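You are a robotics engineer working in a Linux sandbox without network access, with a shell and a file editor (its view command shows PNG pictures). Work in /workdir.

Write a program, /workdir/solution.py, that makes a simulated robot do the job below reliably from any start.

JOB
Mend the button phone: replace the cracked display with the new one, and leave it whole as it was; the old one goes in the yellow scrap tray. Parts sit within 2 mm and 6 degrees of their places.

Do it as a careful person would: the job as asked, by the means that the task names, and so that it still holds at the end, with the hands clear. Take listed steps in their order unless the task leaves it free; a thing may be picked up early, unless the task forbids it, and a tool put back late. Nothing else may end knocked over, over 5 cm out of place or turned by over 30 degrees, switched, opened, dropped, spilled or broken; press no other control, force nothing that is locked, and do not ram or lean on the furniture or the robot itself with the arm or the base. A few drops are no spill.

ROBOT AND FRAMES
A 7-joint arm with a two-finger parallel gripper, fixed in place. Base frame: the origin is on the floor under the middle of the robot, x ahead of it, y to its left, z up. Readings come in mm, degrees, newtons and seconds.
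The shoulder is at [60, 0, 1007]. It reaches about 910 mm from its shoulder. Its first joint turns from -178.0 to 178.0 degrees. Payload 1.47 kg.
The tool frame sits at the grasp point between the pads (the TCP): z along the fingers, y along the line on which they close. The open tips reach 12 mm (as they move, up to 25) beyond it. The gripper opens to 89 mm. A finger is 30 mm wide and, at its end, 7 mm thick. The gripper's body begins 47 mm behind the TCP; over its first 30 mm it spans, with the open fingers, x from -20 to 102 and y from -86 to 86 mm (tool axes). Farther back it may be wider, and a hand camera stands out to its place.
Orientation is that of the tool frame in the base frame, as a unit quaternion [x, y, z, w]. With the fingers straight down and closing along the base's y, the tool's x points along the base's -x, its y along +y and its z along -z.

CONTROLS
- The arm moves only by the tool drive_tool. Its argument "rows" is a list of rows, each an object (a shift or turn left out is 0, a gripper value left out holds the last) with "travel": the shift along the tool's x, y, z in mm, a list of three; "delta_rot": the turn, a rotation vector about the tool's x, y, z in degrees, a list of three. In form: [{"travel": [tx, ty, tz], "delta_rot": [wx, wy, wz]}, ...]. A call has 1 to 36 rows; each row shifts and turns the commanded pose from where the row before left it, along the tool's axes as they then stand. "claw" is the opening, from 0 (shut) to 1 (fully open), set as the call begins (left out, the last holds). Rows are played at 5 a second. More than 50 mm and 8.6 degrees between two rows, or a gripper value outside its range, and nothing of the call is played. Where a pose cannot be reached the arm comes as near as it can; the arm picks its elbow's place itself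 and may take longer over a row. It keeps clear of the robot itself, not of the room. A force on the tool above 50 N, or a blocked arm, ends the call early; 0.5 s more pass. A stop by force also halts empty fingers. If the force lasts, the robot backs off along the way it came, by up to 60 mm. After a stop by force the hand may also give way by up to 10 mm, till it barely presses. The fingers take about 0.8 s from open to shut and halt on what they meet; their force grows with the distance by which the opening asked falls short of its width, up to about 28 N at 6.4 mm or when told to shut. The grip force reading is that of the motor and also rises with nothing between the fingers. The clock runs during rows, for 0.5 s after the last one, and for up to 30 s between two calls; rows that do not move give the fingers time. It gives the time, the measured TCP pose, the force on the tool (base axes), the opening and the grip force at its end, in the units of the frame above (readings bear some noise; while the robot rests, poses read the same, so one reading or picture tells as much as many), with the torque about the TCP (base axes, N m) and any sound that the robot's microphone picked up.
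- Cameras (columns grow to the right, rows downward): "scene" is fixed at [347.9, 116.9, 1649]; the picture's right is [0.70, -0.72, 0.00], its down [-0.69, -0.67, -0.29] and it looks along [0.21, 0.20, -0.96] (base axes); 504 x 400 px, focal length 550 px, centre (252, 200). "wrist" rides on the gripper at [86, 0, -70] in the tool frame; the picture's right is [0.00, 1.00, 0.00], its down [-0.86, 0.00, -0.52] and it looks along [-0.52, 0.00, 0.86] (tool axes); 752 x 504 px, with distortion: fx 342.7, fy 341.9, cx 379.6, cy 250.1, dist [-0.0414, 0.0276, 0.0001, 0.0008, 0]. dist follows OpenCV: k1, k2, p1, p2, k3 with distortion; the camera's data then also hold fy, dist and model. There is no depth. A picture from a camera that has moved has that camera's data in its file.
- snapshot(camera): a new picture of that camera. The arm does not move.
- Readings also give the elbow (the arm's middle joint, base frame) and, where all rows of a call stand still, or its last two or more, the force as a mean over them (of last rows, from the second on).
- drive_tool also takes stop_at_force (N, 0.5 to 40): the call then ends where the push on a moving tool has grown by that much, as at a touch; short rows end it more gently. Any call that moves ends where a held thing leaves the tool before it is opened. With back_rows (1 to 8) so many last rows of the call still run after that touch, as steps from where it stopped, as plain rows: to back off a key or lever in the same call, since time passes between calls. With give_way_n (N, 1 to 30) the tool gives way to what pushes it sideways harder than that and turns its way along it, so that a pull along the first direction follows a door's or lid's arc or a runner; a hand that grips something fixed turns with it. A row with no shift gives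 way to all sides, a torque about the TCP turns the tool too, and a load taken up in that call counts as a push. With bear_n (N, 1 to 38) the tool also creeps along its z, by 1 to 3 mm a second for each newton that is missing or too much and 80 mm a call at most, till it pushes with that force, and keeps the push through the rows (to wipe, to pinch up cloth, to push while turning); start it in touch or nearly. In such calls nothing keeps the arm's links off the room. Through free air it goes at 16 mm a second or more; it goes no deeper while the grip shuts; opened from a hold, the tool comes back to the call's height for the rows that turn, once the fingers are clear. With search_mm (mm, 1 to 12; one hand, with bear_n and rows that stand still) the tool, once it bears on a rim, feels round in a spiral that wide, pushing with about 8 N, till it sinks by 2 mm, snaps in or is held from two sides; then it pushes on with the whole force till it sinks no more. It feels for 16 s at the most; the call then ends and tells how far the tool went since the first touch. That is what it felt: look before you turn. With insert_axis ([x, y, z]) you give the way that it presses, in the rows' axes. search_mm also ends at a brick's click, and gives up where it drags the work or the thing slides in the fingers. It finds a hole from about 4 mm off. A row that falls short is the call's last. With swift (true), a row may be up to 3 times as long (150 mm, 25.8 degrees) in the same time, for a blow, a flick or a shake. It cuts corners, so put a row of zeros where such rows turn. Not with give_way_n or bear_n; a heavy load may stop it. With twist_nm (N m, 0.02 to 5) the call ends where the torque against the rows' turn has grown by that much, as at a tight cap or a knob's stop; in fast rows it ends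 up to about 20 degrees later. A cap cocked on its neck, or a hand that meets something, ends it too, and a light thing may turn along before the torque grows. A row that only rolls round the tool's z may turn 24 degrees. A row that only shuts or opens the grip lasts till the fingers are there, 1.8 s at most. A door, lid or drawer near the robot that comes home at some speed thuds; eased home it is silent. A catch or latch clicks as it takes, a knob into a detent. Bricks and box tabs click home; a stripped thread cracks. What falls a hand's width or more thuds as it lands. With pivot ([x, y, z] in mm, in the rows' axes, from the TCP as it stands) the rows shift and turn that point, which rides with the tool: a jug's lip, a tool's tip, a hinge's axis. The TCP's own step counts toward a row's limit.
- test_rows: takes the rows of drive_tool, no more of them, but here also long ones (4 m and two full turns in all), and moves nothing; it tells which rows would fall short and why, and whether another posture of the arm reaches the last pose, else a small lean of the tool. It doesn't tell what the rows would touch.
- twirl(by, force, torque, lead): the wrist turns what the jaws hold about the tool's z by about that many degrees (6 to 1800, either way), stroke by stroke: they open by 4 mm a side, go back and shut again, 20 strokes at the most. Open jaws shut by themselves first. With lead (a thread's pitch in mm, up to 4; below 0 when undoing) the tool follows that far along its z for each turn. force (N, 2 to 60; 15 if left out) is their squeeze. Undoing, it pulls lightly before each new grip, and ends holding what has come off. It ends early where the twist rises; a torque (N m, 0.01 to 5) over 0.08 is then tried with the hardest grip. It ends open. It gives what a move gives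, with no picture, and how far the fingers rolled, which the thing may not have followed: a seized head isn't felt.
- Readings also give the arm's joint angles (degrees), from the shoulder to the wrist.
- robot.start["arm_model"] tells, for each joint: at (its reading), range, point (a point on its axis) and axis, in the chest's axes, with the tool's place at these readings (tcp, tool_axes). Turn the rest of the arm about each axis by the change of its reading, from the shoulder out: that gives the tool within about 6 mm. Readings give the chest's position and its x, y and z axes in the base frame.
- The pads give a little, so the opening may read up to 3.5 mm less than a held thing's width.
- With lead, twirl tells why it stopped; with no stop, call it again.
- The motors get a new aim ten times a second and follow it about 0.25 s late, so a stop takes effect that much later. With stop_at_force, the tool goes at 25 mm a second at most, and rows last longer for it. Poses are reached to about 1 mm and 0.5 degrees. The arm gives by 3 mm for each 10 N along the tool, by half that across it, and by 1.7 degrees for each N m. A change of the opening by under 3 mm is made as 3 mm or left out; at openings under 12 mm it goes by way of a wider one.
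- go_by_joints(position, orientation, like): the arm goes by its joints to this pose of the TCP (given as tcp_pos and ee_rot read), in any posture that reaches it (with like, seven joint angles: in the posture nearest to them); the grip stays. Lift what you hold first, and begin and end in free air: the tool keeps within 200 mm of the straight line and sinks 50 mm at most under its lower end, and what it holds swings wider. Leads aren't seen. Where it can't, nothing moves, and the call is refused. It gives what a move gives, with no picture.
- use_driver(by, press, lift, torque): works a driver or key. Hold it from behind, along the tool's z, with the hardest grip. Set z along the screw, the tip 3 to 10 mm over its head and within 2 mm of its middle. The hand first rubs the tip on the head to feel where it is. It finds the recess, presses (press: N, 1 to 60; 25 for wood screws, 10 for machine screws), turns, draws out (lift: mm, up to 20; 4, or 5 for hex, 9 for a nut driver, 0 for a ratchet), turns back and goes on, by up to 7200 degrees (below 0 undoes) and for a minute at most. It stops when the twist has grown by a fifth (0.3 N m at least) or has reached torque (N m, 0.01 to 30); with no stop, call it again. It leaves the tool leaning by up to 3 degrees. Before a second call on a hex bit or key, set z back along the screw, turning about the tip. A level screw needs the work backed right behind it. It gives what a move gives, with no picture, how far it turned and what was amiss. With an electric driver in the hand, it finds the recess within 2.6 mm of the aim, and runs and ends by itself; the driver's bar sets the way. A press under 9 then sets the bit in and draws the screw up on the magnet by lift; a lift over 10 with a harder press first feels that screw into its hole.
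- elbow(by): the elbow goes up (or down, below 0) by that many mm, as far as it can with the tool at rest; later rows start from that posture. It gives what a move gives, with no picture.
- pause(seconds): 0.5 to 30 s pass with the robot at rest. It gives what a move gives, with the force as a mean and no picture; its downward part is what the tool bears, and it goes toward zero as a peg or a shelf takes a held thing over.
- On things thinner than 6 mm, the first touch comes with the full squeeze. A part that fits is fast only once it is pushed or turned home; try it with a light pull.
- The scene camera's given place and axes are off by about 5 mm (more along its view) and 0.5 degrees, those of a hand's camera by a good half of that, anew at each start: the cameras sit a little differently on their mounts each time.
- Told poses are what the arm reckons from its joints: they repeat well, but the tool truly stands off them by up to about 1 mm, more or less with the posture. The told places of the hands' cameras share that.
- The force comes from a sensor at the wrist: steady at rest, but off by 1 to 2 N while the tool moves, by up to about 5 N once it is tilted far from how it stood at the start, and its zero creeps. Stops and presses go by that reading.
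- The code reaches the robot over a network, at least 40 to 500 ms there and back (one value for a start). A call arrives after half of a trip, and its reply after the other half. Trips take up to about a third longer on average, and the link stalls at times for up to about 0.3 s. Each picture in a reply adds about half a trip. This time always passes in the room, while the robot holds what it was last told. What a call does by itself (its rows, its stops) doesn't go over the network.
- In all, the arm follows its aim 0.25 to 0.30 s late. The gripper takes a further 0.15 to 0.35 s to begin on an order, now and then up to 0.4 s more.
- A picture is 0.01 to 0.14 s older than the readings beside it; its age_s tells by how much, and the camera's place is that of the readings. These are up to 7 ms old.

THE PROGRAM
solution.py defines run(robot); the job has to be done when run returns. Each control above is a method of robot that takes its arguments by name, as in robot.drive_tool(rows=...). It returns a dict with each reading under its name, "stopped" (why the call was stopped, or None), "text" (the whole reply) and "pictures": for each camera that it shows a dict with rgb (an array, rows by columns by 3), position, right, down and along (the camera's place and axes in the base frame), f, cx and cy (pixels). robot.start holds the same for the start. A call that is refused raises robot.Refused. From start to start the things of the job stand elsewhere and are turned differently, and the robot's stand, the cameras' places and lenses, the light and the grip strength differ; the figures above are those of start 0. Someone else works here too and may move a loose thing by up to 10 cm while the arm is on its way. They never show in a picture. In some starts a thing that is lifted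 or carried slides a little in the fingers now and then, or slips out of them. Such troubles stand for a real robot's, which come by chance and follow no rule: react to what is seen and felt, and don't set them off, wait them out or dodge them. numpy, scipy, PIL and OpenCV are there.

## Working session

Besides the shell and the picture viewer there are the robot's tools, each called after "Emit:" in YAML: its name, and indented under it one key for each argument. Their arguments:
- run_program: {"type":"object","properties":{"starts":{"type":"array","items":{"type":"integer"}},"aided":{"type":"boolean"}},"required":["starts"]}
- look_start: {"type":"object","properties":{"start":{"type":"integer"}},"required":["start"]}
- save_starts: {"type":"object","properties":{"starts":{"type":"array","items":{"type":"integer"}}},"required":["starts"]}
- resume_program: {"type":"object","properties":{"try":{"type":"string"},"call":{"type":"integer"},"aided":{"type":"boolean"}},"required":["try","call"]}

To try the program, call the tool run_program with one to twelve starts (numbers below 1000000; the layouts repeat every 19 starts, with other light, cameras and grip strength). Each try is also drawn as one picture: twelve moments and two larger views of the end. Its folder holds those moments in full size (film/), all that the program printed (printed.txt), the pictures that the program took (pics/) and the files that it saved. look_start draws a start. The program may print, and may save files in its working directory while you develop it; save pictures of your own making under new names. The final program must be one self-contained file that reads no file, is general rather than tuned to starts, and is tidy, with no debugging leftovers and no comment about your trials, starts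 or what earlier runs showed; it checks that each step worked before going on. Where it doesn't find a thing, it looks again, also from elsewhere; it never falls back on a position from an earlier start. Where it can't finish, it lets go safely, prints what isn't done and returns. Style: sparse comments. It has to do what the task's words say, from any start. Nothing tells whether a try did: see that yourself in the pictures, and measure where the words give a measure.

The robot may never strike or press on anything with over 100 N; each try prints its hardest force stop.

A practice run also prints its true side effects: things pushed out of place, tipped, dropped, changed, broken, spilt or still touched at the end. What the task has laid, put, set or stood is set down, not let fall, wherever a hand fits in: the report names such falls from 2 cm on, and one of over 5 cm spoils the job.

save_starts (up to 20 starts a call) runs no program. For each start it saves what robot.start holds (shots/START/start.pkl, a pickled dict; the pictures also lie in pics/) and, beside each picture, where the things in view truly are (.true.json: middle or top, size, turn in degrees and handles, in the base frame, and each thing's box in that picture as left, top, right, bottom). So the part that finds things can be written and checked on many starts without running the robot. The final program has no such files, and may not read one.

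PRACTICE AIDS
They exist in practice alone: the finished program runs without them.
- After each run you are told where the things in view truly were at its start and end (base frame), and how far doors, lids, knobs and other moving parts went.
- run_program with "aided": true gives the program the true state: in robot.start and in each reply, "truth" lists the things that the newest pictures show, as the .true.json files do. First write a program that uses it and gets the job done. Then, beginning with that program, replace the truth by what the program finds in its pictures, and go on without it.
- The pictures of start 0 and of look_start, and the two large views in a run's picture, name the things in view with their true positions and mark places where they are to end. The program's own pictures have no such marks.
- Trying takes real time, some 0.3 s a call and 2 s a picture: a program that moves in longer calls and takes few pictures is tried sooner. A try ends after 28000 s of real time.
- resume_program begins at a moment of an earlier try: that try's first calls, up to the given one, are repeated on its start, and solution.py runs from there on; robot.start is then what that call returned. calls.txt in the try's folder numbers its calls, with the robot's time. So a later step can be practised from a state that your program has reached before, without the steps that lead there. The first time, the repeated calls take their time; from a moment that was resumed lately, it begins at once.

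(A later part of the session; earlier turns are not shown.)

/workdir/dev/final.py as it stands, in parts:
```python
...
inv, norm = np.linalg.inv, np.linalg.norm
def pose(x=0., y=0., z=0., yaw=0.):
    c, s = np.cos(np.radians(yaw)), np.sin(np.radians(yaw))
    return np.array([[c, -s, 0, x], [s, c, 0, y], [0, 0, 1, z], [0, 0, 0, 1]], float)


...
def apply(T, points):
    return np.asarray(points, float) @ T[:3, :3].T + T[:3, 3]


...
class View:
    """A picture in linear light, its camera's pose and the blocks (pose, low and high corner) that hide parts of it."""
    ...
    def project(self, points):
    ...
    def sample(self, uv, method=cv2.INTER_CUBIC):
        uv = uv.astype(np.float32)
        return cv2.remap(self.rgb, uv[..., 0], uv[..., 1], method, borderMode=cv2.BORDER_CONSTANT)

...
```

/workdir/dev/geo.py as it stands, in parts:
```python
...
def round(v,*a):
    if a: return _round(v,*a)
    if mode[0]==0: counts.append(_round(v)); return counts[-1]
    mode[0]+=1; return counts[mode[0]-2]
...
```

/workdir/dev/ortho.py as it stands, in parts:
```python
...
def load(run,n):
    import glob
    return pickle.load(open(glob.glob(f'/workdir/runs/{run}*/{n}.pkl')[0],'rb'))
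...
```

View /workdir/runs/031_start109/film.png

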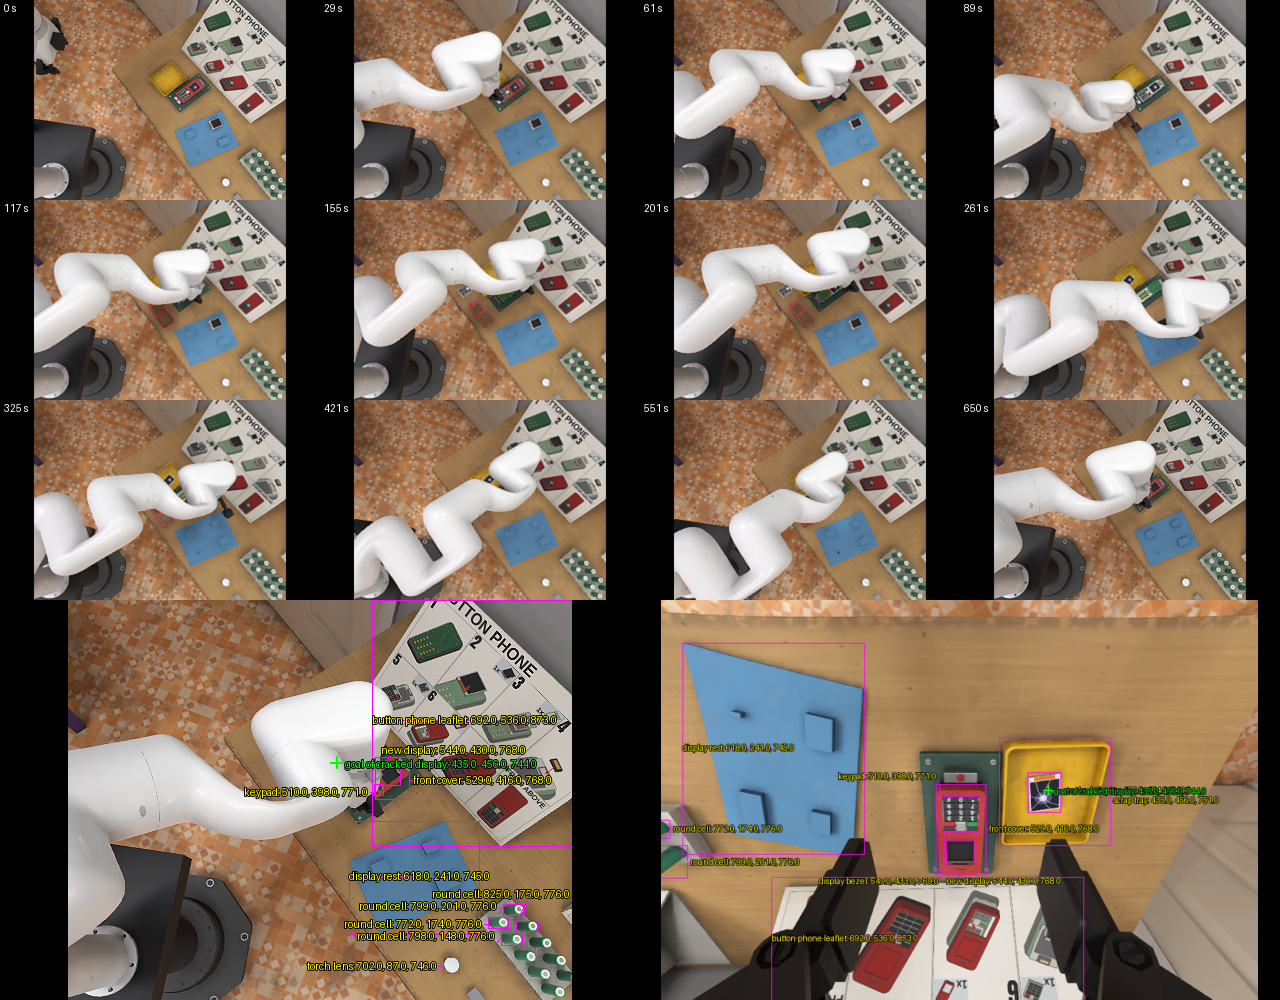

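```bash
cd /workdir/runs && ls 031_start109 031_start109/pics | head -100; for s in 104 109; do echo == $s; cat 031_start$s/printed.txt; done; tail -32 031_start100/calls.txt | cut -c1-150
```

```text
031_start109:
calls.txt
film
film.png
pics
printed.txt
solution.py

031_start109/pics:
000_scene.json
000_scene.png
000_wrist.json
000_wrist.png
001_wrist.json
001_wrist.png
006_wrist.json
006_wrist.png
009_wrist.json
009_wrist.png
011_wrist.json
011_wrist.png
014_wrist.json
014_wrist.png
016_wrist.json
016_wrist.png
020_wrist.json
020_wrist.png
026_wrist.json
026_wrist.png
031_wrist.json
031_wrist.png
035_wrist.json
035_wrist.png
041_wrist.json
041_wrist.png
045_wrist.json
045_wrist.png
049_wrist.json
049_wrist.png
060_wrist.json
060_wrist.png
065_wrist.json
065_wrist.png
069_wrist.json
069_wrist.png
072_wrist.json
072_wrist.png
075_wrist.json
075_wrist.png
078_wrist.json
078_wrist.png
086_wrist.json
086_wrist.png
090_wrist.json
090_wrist.png
094_wrist.json
094_wrist.png
097_wrist.json
097_wrist.png
100_wrist.json
100_wrist.png
107_wrist.json
107_wrist.png
108_scene.json
108_scene.png
112_wrist.json
112_wrist.png
117_wrist.json
117_wrist.png
122_wrist.json
122_wrist.png
124_wrist.json
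124_wrist.png
127_wrist.json
127_wrist.png
130_wrist.json
130_wrist.png
137_wrist.json
137_wrist.png
141_wrist.json
141_wrist.png
146_wrist.json
146_wrist.png
149_wrist.json
149_wrist.png
152_wrist.json
152_wrist.png
155_wrist.json
155_wrist.png
162_wrist.json
162_wrist.png
167_wrist.json
167_wrist.png
171_wrist.json
171_wrist.png
190_wrist.json
190_wrist.png
197_wrist.json
197_wrist.png
200_wrist.json
== 104
Trying again: the keypad slipped out.
== 109
Trying again: the new display slipped out.
Trying again: the bezel slipped out.
172 327.9 s drive_tool
173 328.1 s snapshot
174 330.4 s drive_tool
175 333.3 s drive_tool
176 335.2 s drive_tool
177 335.4 s snapshot
178 337.5 s drive_tool
179 341.2 s drive_tool
180 341.4 s snapshot
181 343.7 s drive_tool
182 343.9 s snapshot
183 346.4 s drive_tool
184 350.5 s drive_tool
185 350.6 s snapshot
186 356.0 s drive_tool
187 362.4 s drive_tool
188 362.6 s snapshot
189 364.6 s drive_tool
190 364.8 s snapshot
191 370.1 s drive_tool
192 371.8 s drive_tool
193 372.0 s snapshot
194 374.1 s drive_tool
195 375.8 s drive_tool
196 379.4 s drive_tool
197 381.1 s drive_tool
198 382.4 s drive_tool
199 384.0 s drive_tool
200 385.9 s drive_tool
201 386.1 s snapshot
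202 389.4 s drive_tool
203 391.9 s drive_tool
```

```bash
cd /workdir/dev && ls ../runs/031_start100/film | tail -4; cat ../runs/031_start100/pics/201_wrist.json | head -c 600; echo
cat > chk.py <<'E'
import sys, glob, json, cv2, numpy as np
from final import *
P = {100:(494,380),101:(564,380),102:(494,451),103:(494,310),104:(529,274),105:(635,310),106:(600,345),107:(564,380),108:(494,239),109:(529,416)}
cols=[]
for s,(x,y) in P.items():
    ph=pose(x,y,766,-45); views=[]
    for f in sorted(glob.glob(f'/workdir/runs/031_start{s}/pics/*_wrist.png')):
        p=json.load(open(f[:-3]+'json')); p['rgb']=cv2.imread(f)[...,::-1]; v=View(p); views.append((f,v,apply(inv(ph),v.camera[:3,3])))
    def top(v,z):
        X,Y=np.meshgrid(np.arange(-30,30,.33),np.arange(62,-62,-.33))
        uv=v.project(apply(ph,np.stack([X,Y,0*X+z],-1)))
        return np.uint8(255*np.clip(v.sample(uv),0,1)**(1/2.2))[...,::-1].copy()
    kp=[e for e in views if abs(e[2][0])<8 and abs(e[2][1]+115)<9 and e[2][2]<115][-1]
    a,b=top(kp[1],4),top(views[-1][1],8)
    cv2.putText(a,str(s),(3,16),0,.55,(0,255,255),2)
    cols.append(np.hstack([a,b]))
    print(s,kp[0][-13:],views[-1][0][-13:])
z=np.zeros_like(cols[0])
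cv2.imwrite('/workdir/pics/check031.png',np.vstack([np.hstack(cols[:4]),np.hstack(cols[4:8]),np.hstack(cols[8:]+[z,z])]))
E
python3 chk.py
```

```text
08_214s.png
09_265s.png
10_314s.png
11_392s.png

100 208_wrist.png 239_wrist.png
101 211_wrist.png 246_wrist.png
102 214_wrist.png 245_wrist.png
103 210_wrist.png 247_wrist.png
104 225_wrist.png 257_wrist.png
105 212_wrist.png 253_wrist.png
106 211_wrist.png 244_wrist.png
107 212_wrist.png 243_wrist.png
108 211_wrist.png 249_wrist.png
109 282_wrist.png 317_wrist.pngcat: ../runs/031_start100/pics/201_wrist.json: No such file or directory
```

View /workdir/pics/check031.png

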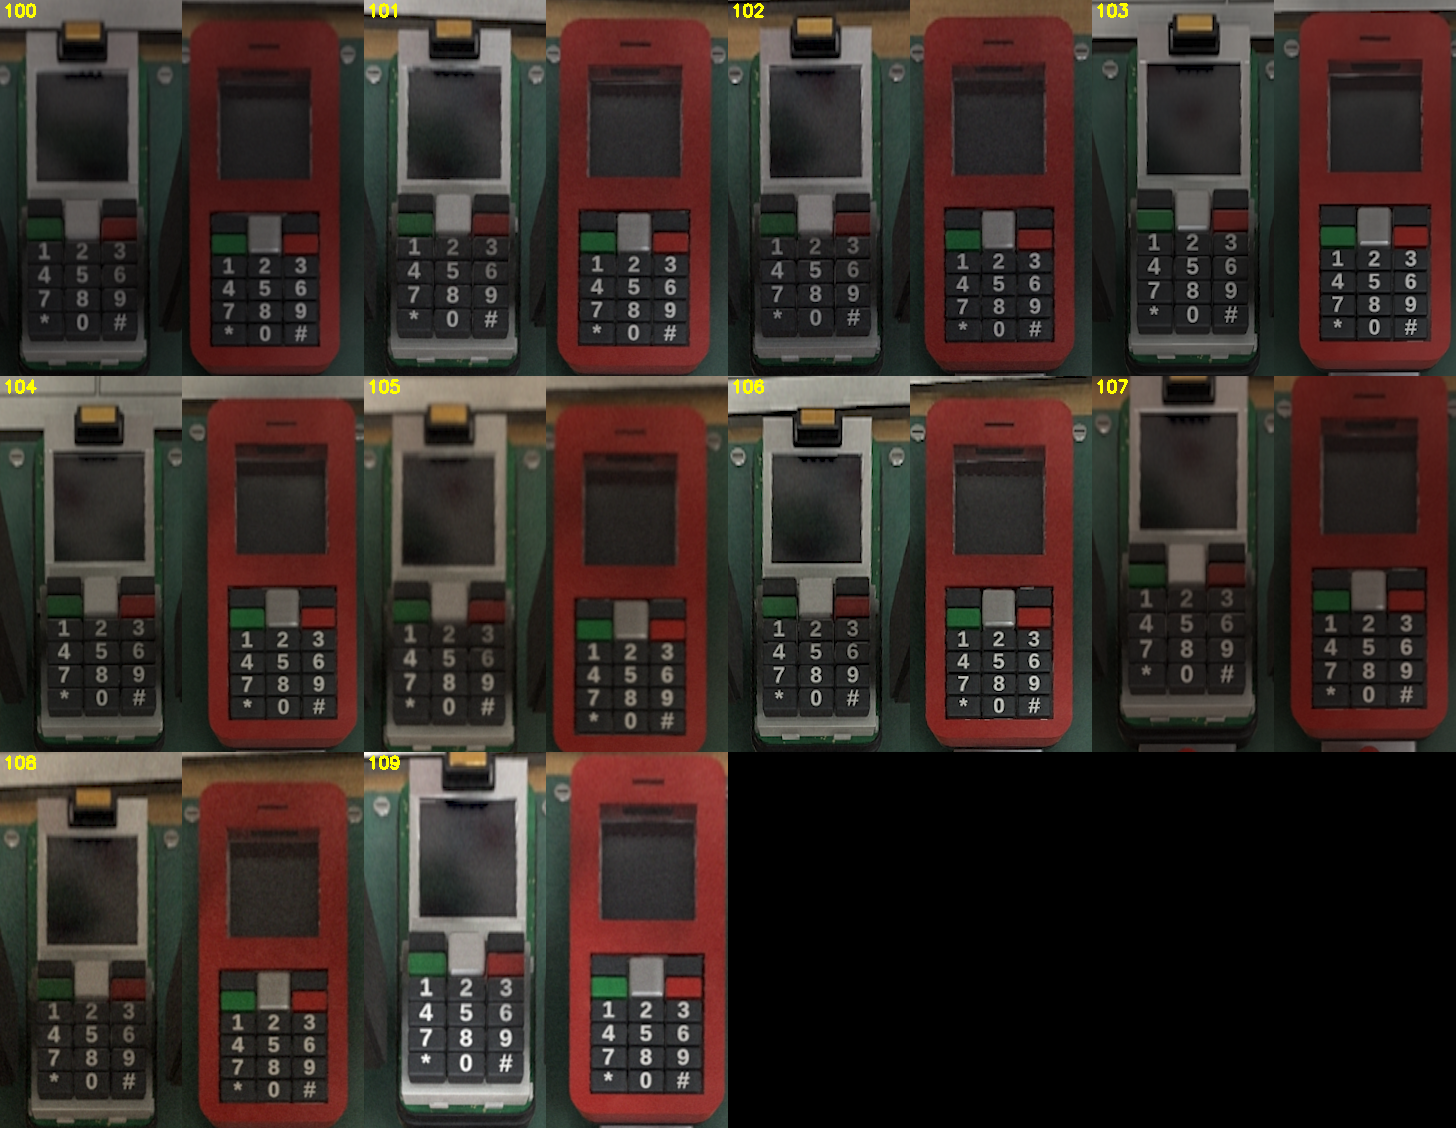

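Emit:
run_program:
  starts: [110,111,112,113,114,115,116,117,118,128]

```text
start 110: the program ran to its end; ended at 494 s after 252 calls; force stops 0; side effects: none; picture: runs/032_start110/film.png
truly, at the start (base frame, mm): new display middle [715.0, 225.0, 753.0], turned -56.0 degrees; display bezel middle [617.0, 363.0, 769.0], turned -45.0 degrees; keypad middle [582.0, 327.0, 771.0], turned -45.0 degrees; front cover middle [600.0, 345.0, 768.0], turned -45.0 degrees; cracked display middle [614.0, 360.0, 768.0], turned -45.0 degrees; yellow scrap tray top [486.0, 458.0, 744.0], turned -45.0 degrees; scrap tray middle [486.0, 458.0, 751.0], turned -45.0 degrees
truly, at the end (base frame, mm): new display middle [614.0, 360.0, 768.0], turned -45.0 degrees; display bezel middle [618.0, 363.0, 768.0], turned -45.0 degrees; keypad middle [582.0, 327.0, 771.0], turned -45.0 degrees; front cover middle [600.0, 345.0, 768.0], turned -45.0 degrees; cracked display middle [499.0, 449.0, 746.0], turned -45.0 degrees; yellow scrap tray top [486.0, 458.0, 744.0], turned -45.0 degrees; scrap tray middle [486.0, 458.0, 751.0], turned -45.0 degrees; display rest middle [691.0, 163.0, 745.0], turned -56.0 degrees; button phone leaflet middle [755.0, 481.0, 873.0], turned -47.0 degrees; round cell middle [843.0, 103.0, 776.0], turned -45.0 degrees; torch lens middle [773.0, 16.0, 746.0], turned -45.0 degrees; round cell middle [870.0, 130.0, 776.0], turned -45.0 degrees; round cell middle [868.0, 78.0, 776.0], turned -45.0 degrees; round cell middle [895.0, 105.0, 776.0], turned -45.0 degrees
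Trying again: the cracked display slipped out.
Trying again: the bezel slipped out.
Trying again: the keypad is no longer under the hand.
Trying again: the keypad slipped out.

start 111: the program ran to its end; ended at 393 s after 208 calls; force stops 0; side effects: none; picture: runs/032_start111/film.png
truly, at the start (base frame, mm): new display middle [665.0, 335.0, 753.0], turned -37.0 degrees; display bezel middle [618.0, 433.0, 769.0], turned -45.0 degrees; keypad middle [582.0, 398.0, 771.0], turned -45.0 degrees; front cover middle [600.0, 416.0, 768.0], turned -45.0 degrees; cracked display middle [615.0, 430.0, 768.0], turned -45.0 degrees; yellow scrap tray top [487.0, 529.0, 744.0], turned -45.0 degrees
truly, at the end (base frame, mm): new display middle [614.0, 430.0, 768.0], turned -45.0 degrees; display bezel middle [618.0, 433.0, 769.0], turned -45.0 degrees; keypad middle [582.0, 398.0, 771.0], turned -45.0 degrees; front cover middle [600.0, 416.0, 768.0], turned -45.0 degrees; cracked display middle [488.0, 530.0, 746.0], turned -35.0 degrees; yellow scrap tray top [487.0, 529.0, 744.0], turned -45.0 degrees; display rest middle [663.0, 269.0, 745.0], turned -37.0 degrees; scrap tray middle [487.0, 529.0, 751.0], turned -45.0 degrees; button phone leaflet middle [792.0, 506.0, 873.0], turned -43.0 degrees; round cell middle [843.0, 174.0, 776.0], turned -45.0 degrees; torch lens middle [773.0, 87.0, 746.0], turned -45.0 degrees; round cell middle [870.0, 201.0, 776.0], turned -45.0 degrees; round cell middle [868.0, 148.0, 776.0], turned -45.0 degrees; round cell middle [895.0, 175.0, 776.0], turned -45.0 degrees

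start 112: the program ran to its end; ended at 364 s after 200 calls; force stops 0; side effects: none; picture: runs/032_start112/film.png
truly, at the start (base frame, mm): new display middle [573.0, 355.0, 753.0], turned -34.0 degrees; keypad middle [476.0, 433.0, 771.0], turned -45.0 degrees; front cover middle [494.0, 451.0, 768.0], turned -45.0 degrees; cracked display middle [509.0, 466.0, 768.0], turned -45.0 degrees; yellow scrap tray top [381.0, 564.0, 744.0], turned -45.0 degrees; torch lens middle [667.0, 122.0, 746.0], turned -45.0 degrees; display rest middle [573.0, 288.0, 745.0], turned -34.0 degrees; port cover middle [716.0, 73.0, 744.0], turned -45.0 degrees; round cell middle [737.0, 209.0, 776.0], turned -45.0 degrees; round cell middle [762.0, 184.0, 776.0], turned -45.0 degrees; power button middle [762.0, 27.0, 745.0], turned -45.0 degrees; round cell middle [788.0, 158.0, 776.0], turned -45.0 degrees; round cell middle [764.0, 236.0, 776.0], turned -45.0 degrees; round cell middle [789.0, 211.0, 776.0], turned -45.0 degrees; round cell middle [813.0, 133.0, 776.0], turned -45.0 degrees; round cell middle [815.0, 185.0, 776.0], turned -45.0 degrees
truly, at the end (base frame, mm): new display middle [509.0, 466.0, 768.0], turned -45.0 degrees; display bezel middle [512.0, 469.0, 769.0], turned -45.0 degrees; keypad middle [475.0, 433.0, 771.0], turned -45.0 degrees; front cover middle [494.0, 451.0, 768.0], turned -45.0 degrees; cracked display middle [380.0, 564.0, 746.0], turned -26.0 degrees; yellow scrap tray top [381.0, 564.0, 744.0], turned -45.0 degrees; display rest middle [573.0, 288.0, 745.0], turned -34.0 degrees; scrap tray middle [381.0, 564.0, 751.0], turned -45.0 degrees; button phone leaflet middle [619.0, 612.0, 873.0], turned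 -46.0 degrees; round cell middle [737.0, 209.0, 776.0], turned -45.0 degrees; torch lens middle [667.0, 122.0, 746.0], turned -45.0 degrees; round cell middle [764.0, 236.0, 776.0], turned -45.0 degrees; round cell middle [762.0, 184.0, 776.0], turned -45.0 degrees; round cell middle [789.0, 211.0, 776.0], turned -45.0 degrees

start 113: the program ran to its end; ended at 384 s after 214 calls; force stops 0; side effects: none; picture: runs/032_start113/film.png
truly, at the start (base frame, mm): new display middle [574.0, 283.0, 753.0], turned -61.0 degrees; display bezel middle [441.0, 398.0, 769.0], turned -45.0 degrees; keypad middle [405.0, 362.0, 771.0], turned -45.0 degrees; front cover middle [423.0, 380.0, 768.0], turned -45.0 degrees; cracked display middle [438.0, 395.0, 768.0], turned -45.0 degrees; yellow scrap tray top [310.0, 493.0, 744.0], turned -45.0 degrees; scrap tray middle [310.0, 493.0, 751.0], turned -45.0 degrees; button phone leaflet middle [601.0, 502.0, 873.0], turned -46.0 degrees; display rest middle [545.0, 223.0, 745.0], turned -61.0 degrees
truly, at the end (base frame, mm): new display middle [438.0, 395.0, 768.0], turned -45.0 degrees; display bezel middle [441.0, 398.0, 769.0], turned -45.0 degrees; keypad middle [405.0, 362.0, 771.0], turned -45.0 degrees; front cover middle [423.0, 380.0, 768.0], turned -45.0 degrees; cracked display middle [312.0, 491.0, 746.0], turned -23.0 degrees; yellow scrap tray top [310.0, 494.0, 744.0], turned -45.0 degrees; scrap tray middle [310.0, 494.0, 751.0], turned -45.0 degrees; display rest middle [545.0, 223.0, 745.0], turned -61.0 degrees; button phone leaflet middle [601.0, 502.0, 873.0], turned -46.0 degrees; round cell middle [666.0, 138.0, 776.0], turned -45.0 degrees; round cell middle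 [693.0, 165.0, 776.0], turned -45.0 degrees; round cell middle [718.0, 140.0, 776.0], turned -45.0 degrees

start 114: the program ran to its end; ended at 416 s after 227 calls; force stops 0; side effects: none; picture: runs/032_start114/film.png
truly, at the start (base frame, mm): new display middle [689.0, 223.0, 753.0], turned -58.0 degrees; display bezel middle [582.0, 327.0, 769.0], turned -45.0 degrees; keypad middle [546.0, 292.0, 771.0], turned -45.0 degrees; front cover middle [564.0, 310.0, 768.0], turned -45.0 degrees; cracked display middle [579.0, 324.0, 768.0], turned -45.0 degrees; yellow scrap tray top [451.0, 423.0, 744.0], turned -45.0 degrees; scrap tray middle [451.0, 423.0, 751.0], turned -45.0 degrees
truly, at the end (base frame, mm): new display middle [579.0, 324.0, 768.0], turned -45.0 degrees; display bezel middle [582.0, 327.0, 769.0], turned -45.0 degrees; keypad middle [546.0, 291.0, 771.0], turned -45.0 degrees; front cover middle [564.0, 310.0, 768.0], turned -45.0 degrees; cracked display middle [451.0, 422.0, 746.0], turned -39.0 degrees; yellow scrap tray top [451.0, 423.0, 744.0], turned -45.0 degrees; scrap tray middle [451.0, 423.0, 751.0], turned -45.0 degrees; display rest middle [663.0, 162.0, 745.0], turned -58.0 degrees; button phone leaflet middle [678.0, 492.0, 873.0], turned -46.0 degrees; round cell middle [808.0, 68.0, 776.0], turned -45.0 degrees; torch lens middle [738.0, -19.0, 746.0], turned -45.0 degrees; round cell middle [834.0, 95.0, 776.0], turned -45.0 degrees; round cell middle [833.0, 42.0, 776.0], turned -45.0 degrees; round cell middle [860.0, 69.0, 776.0], turned -45.0 degrees
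Trying again: the front cover is no longer under the hand.

start 115: the program ran to its end; ended at 386 s after 213 calls; force stops 0; side effects: none; picture: runs/032_start115/film.png
truly, at the start (base frame, mm): new display middle [652.0, 316.0, 753.0], turned -39.0 degrees; display bezel middle [547.0, 433.0, 769.0], turned -45.0 degrees; keypad middle [511.0, 398.0, 771.0], turned -45.0 degrees; front cover middle [529.0, 416.0, 768.0], turned -45.0 degrees; cracked display middle [544.0, 431.0, 768.0], turned -45.0 degrees; yellow scrap tray top [416.0, 529.0, 744.0], turned -45.0 degrees
truly, at the end (base frame, mm): new display middle [544.0, 430.0, 768.0], turned -45.0 degrees; display bezel middle [547.0, 433.0, 769.0], turned -45.0 degrees; keypad middle [511.0, 397.0, 771.0], turned -45.0 degrees; front cover middle [529.0, 416.0, 768.0], turned -45.0 degrees; cracked display middle [416.0, 531.0, 746.0], turned -30.0 degrees; yellow scrap tray top [416.0, 529.0, 744.0], turned -45.0 degrees; scrap tray middle [416.0, 529.0, 751.0], turned -45.0 degrees; display rest middle [647.0, 249.0, 745.0], turned -39.0 degrees; button phone leaflet middle [650.0, 588.0, 873.0], turned -47.0 degrees; round cell middle [772.0, 174.0, 776.0], turned -45.0 degrees; torch lens middle [702.0, 87.0, 746.0], turned -45.0 degrees; round cell middle [799.0, 201.0, 776.0], turned -45.0 degrees; round cell middle [798.0, 148.0, 776.0], turned -45.0 degrees; round cell middle [825.0, 175.0, 776.0], turned -45.0 degrees

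start 116: the program ran to its end; ended at 412 s after 204 calls; force stops 0; side effects: none; picture: runs/032_start116/film.png
truly, at the start (base frame, mm): new display middle [609.0, 237.0, 753.0], turned -44.0 degrees; display bezel middle [547.0, 363.0, 769.0], turned -45.0 degrees; keypad middle [511.0, 327.0, 771.0], turned -45.0 degrees; front cover middle [529.0, 345.0, 768.0], turned -45.0 degrees; cracked display middle [544.0, 360.0, 768.0], turned -45.0 degrees; yellow scrap tray top [416.0, 458.0, 744.0], turned -45.0 degrees; scrap tray middle [416.0, 458.0, 751.0], turned -45.0 degrees; button phone leaflet middle [675.0, 483.0, 873.0], turned -44.0 degrees; display rest middle [598.0, 171.0, 745.0], turned -44.0 degrees
truly, at the end (base frame, mm): new display middle [544.0, 359.0, 768.0], turned -45.0 degrees; display bezel middle [547.0, 363.0, 769.0], turned -45.0 degrees; keypad middle [511.0, 327.0, 771.0], turned -45.0 degrees; front cover middle [529.0, 345.0, 768.0], turned -45.0 degrees; cracked display middle [417.0, 458.0, 746.0], turned -34.0 degrees; yellow scrap tray top [416.0, 458.0, 744.0], turned -45.0 degrees; display rest middle [598.0, 171.0, 745.0], turned -44.0 degrees; scrap tray middle [416.0, 458.0, 751.0], turned -45.0 degrees; button phone leaflet middle [675.0, 483.0, 873.0], turned -44.0 degrees; round cell middle [772.0, 103.0, 776.0], turned -45.0 degrees; torch lens middle [702.0, 16.0, 746.0], turned -45.0 degrees; round cell middle [799.0, 130.0, 776.0], turned -45.0 degrees; round cell middle [798.0, 78.0, 776.0], turned -45.0 degrees; round cell middle [825.0, 104.0, 776.0], turned -45.0 degrees

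start 117: the program ran to its end; ended at 440 s after 206 calls; force stops 0; side effects: none; picture: runs/032_start117/film.png
truly, at the start (base frame, mm): new display middle [611.0, 294.0, 753.0], turned -47.0 degrees; display bezel middle [547.0, 363.0, 769.0], turned -45.0 degrees; keypad middle [511.0, 327.0, 771.0], turned -45.0 degrees; front cover middle [529.0, 345.0, 768.0], turned -45.0 degrees; cracked display middle [544.0, 360.0, 768.0], turned -45.0 degrees; yellow scrap tray top [416.0, 458.0, 744.0], turned -45.0 degrees; scrap tray middle [416.0, 458.0, 751.0], turned -45.0 degrees; button phone leaflet middle [658.0, 509.0, 873.0], turned -42.0 degrees; display rest middle [597.0, 229.0, 745.0], turned -47.0 degrees
truly, at the end (base frame, mm): new display middle [544.0, 360.0, 768.0], turned -45.0 degrees; display bezel middle [547.0, 363.0, 769.0], turned -45.0 degrees; keypad middle [511.0, 327.0, 771.0], turned -45.0 degrees; front cover middle [529.0, 345.0, 768.0], turned -45.0 degrees; cracked display middle [416.0, 458.0, 746.0], turned -34.0 degrees; yellow scrap tray top [416.0, 458.0, 744.0], turned -45.0 degrees; display rest middle [597.0, 229.0, 745.0], turned -47.0 degrees; scrap tray middle [416.0, 458.0, 751.0], turned -45.0 degrees; button phone leaflet middle [658.0, 509.0, 873.0], turned -42.0 degrees; round cell middle [772.0, 103.0, 776.0], turned -45.0 degrees; torch lens middle [702.0, 16.0, 746.0], turned -45.0 degrees; round cell middle [799.0, 130.0, 776.0], turned -45.0 degrees; round cell middle [798.0, 78.0, 776.0], turned -45.0 degrees

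start 118: the program ran to its end; ended at 444 s after 202 calls; force stops 0; side effects: none; picture: runs/032_start118/film.png
truly, at the start (base frame, mm): new display middle [594.0, 264.0, 753.0], turned -36.0 degrees; display bezel middle [511.0, 398.0, 769.0], turned -45.0 degrees; keypad middle [476.0, 362.0, 771.0], turned -45.0 degrees; front cover middle [494.0, 380.0, 768.0], turned -45.0 degrees; cracked display middle [508.0, 395.0, 768.0], turned -45.0 degrees; yellow scrap tray top [381.0, 493.0, 744.0], turned -45.0 degrees; scrap tray middle [381.0, 493.0, 751.0], turned -45.0 degrees; display rest middle [592.0, 197.0, 745.0], turned -36.0 degrees; button phone leaflet middle [640.0, 520.0, 873.0], turned -45.0 degrees; round cell middle [737.0, 138.0, 776.0], turned -45.0 degrees; round cell middle [764.0, 165.0, 776.0], turned -45.0 degrees; torch lens middle [667.0, 51.0, 746.0], turned -45.0 degrees
truly, at the end (base frame, mm): new display middle [508.0, 395.0, 768.0], turned -45.0 degrees; display bezel middle [512.0, 398.0, 769.0], turned -45.0 degrees; keypad middle [475.0, 362.0, 771.0], turned -45.0 degrees; front cover middle [494.0, 380.0, 768.0], turned -45.0 degrees; cracked display middle [381.0, 495.0, 746.0], turned -29.0 degrees; yellow scrap tray top [381.0, 493.0, 744.0], turned -45.0 degrees; scrap tray middle [381.0, 493.0, 751.0], turned -45.0 degrees; display rest middle [592.0, 197.0, 745.0], turned -36.0 degrees; button phone leaflet middle [640.0, 520.0, 873.0], turned -45.0 degrees; round cell middle [737.0, 138.0, 776.0], turned -45.0 degrees; round cell middle [764.0, 165.0, 776.0], turned -45.0 degrees; round cell middle [789.0, 140.0, 776.0], turned -45.0 degrees

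start 128: the program ran to its end; ended at 481 s after 215 calls; force stops 0; side effects: none; picture: runs/032_start128/film.png
truly, at the start (base frame, mm): new display middle [645.0, 302.0, 753.0], turned -59.0 degrees; display bezel middle [547.0, 433.0, 769.0], turned -45.0 degrees; keypad middle [511.0, 398.0, 771.0], turned -45.0 degrees; front cover middle [529.0, 416.0, 768.0], turned -45.0 degrees; cracked display middle [544.0, 431.0, 768.0], turned -45.0 degrees; yellow scrap tray top [435.0, 456.0, 744.0], turned 137.0 degrees; scrap tray middle [435.0, 456.0, 751.0], turned 137.0 degrees; display rest middle [618.0, 241.0, 745.0], turned -59.0 degrees
truly, at the end (base frame, mm): new display middle [544.0, 431.0, 768.0], turned -45.0 degrees; display bezel middle [547.0, 433.0, 769.0], turned -45.0 degrees; keypad middle [511.0, 397.0, 771.0], turned -45.0 degrees; front cover middle [529.0, 416.0, 768.0], turned -45.0 degrees; cracked display middle [437.0, 453.0, 746.0], turned -36.0 degrees; yellow scrap tray top [435.0, 456.0, 744.0], turned 137.0 degrees; scrap tray middle [435.0, 456.0, 751.0], turned 137.0 degrees; display rest middle [618.0, 241.0, 745.0], turned -59.0 degrees; button phone leaflet middle [692.0, 536.0, 873.0], turned -42.0 degrees; round cell middle [772.0, 174.0, 776.0], turned -45.0 degrees; torch lens middle [702.0, 87.0, 746.0], turned -45.0 degrees; round cell middle [799.0, 201.0, 776.0], turned -45.0 degrees; round cell middle [798.0, 148.0, 776.0], turned -45.0 degrees; round cell middle [825.0, 175.0, 776.0], turned -45.0 degrees
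```

```bash
cd /workdir/dev && cat > chk.py <<'E'
import sys, glob, json, cv2, numpy as np
from final import *
P = {110:(600,345),111:(600,416),112:(494,451),113:(423,380),114:(564,310),115:(529,416),116:(529,345),117:(529,345),118:(494,380),128:(529,416)}
cols=[]; strips=[]
for s,(x,y) in P.items():
    ph=pose(x,y,766,-45); views=[]
    for f in sorted(glob.glob(f'/workdir/runs/032_start{s}/pics/*_wrist.png')):
        p=json.load(open(f[:-3]+'json')); p['rgb']=cv2.imread(f)[...,::-1]; v=View(p); views.append((f,v,apply(inv(ph),v.camera[:3,3])))
    def top(v,z):
        X,Y=np.meshgrid(np.arange(-30,30,.35),np.arange(68,-62,-.35))
        uv=v.project(apply(ph,np.stack([X,Y,0*X+z],-1)))
        return np.uint8(255*np.clip(v.sample(uv),0,1)**(1/2.2))[...,::-1].copy()
    kp=[e for e in views if abs(e[2][0])<8 and abs(e[2][1]+115)<9 and e[2][2]<115][-1]
    a,b=top(kp[1],4),top(views[-1][1],8)
    cv2.putText(a,str(s),(3,16),0,.55,(0,255,255),2)
    cols.append(np.hstack([a,b]))
    if s in (110,114):
        print(s,[(e[0][-13:-10],e[2].round().astype(int).tolist()) for e in views[-26:]])
z=np.zeros_like(cols[0])
cv2.imwrite('/workdir/pics/check032.png',np.vstack([np.hstack(cols[:4]),np.hstack(cols[4:8]),np.hstack(cols[8:]+[z,z])]))
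E
python3 chk.py; cmp /workdir/solution.py /workdir/runs/032_start128/solution.py && echo same
```

```text
110 [('204', [0, -103, 96]), ('206', [-1, -103, 91]), ('209', [-1, -104, 96]), ('212', [1, -58, 101]), ('215', [2, -58, 96]), ('219', [1, -219, 123]), ('224', [1, -219, 75]), ('229', [2, -218, 123]), ('232', [70, -219, 122]), ('236', [69, -220, 123]), ('239', [69, -219, 75]), ('241', [70, -220, 71]), ('244', [70, -219, 108]), ('247', [1, -116, 108]), ('249', [2, -115, 109]), ('255', [0, -115, 123]), ('258', [2, -115, 122]), ('261', [-97, -218, 123]), ('265', [-98, -216, 76]), ('268', [-98, -217, 70]), ('271', [-98, -217, 115]), ('275', [1, -85, 116]), ('277', [1, -86, 116]), ('279', [1, -85, 116]), ('282', [1, -85, 94]), ('291', [1, -86, 123])]
114 [('176', [1, -57, 100]), ('178', [2, -57, 100]), ('182', [1, -57, 94]), ('186', [2, -218, 123]), ('192', [2, -218, 74]), ('196', [1, -219, 69]), ('199', [1, -219, 106]), ('202', [1, -114, 107]), ('204', [2, -114, 107]), ('206', [1, -114, 108]), ('208', [1, -115, 107]), ('210', [1, -114, 107]), ('213', [2, -114, 95]), ('219', [-100, -214, 123]), ('222', [-98, -214, 78]), ('227', [-98, -214, 123]), ('231', [-129, -225, 124]), ('234', [-128, -227, 123]), ('238', [-128, -226, 76]), ('240', [-128, -225, 71]), ('244', [-127, -225, 115]), ('247', [1, -85, 116]), ('249', [1, -84, 116]), ('251', [1, -85, 115]), ('255', [2, -85, 95]), ('263', [1, -84, 124])]
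same
```

View /workdir/pics/check032.png

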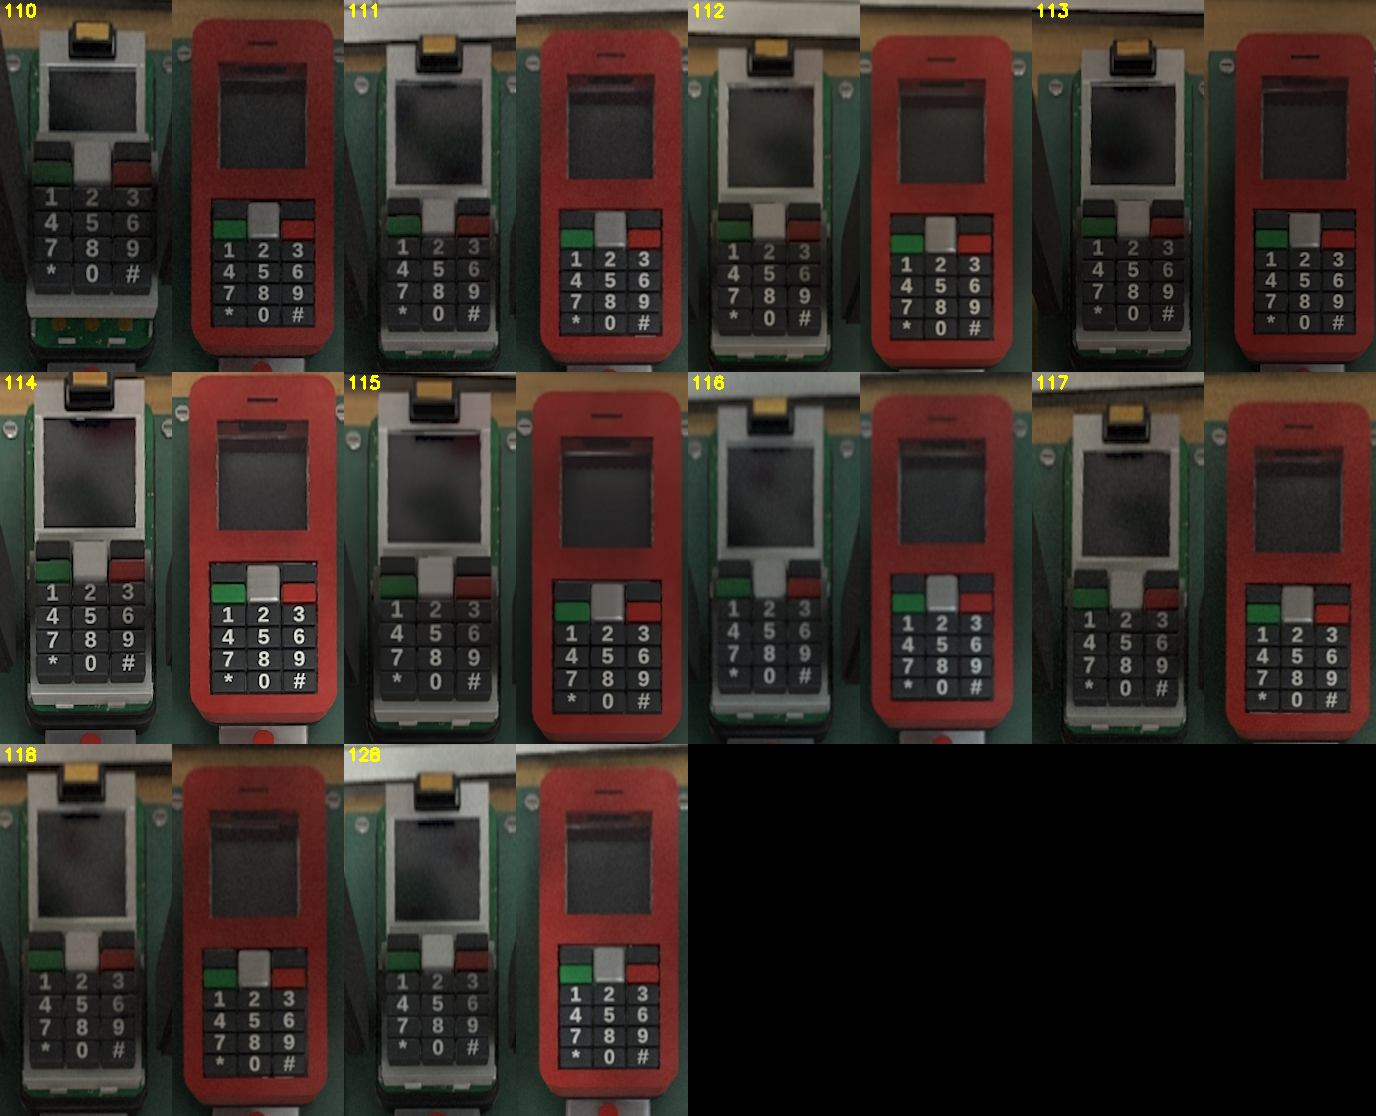

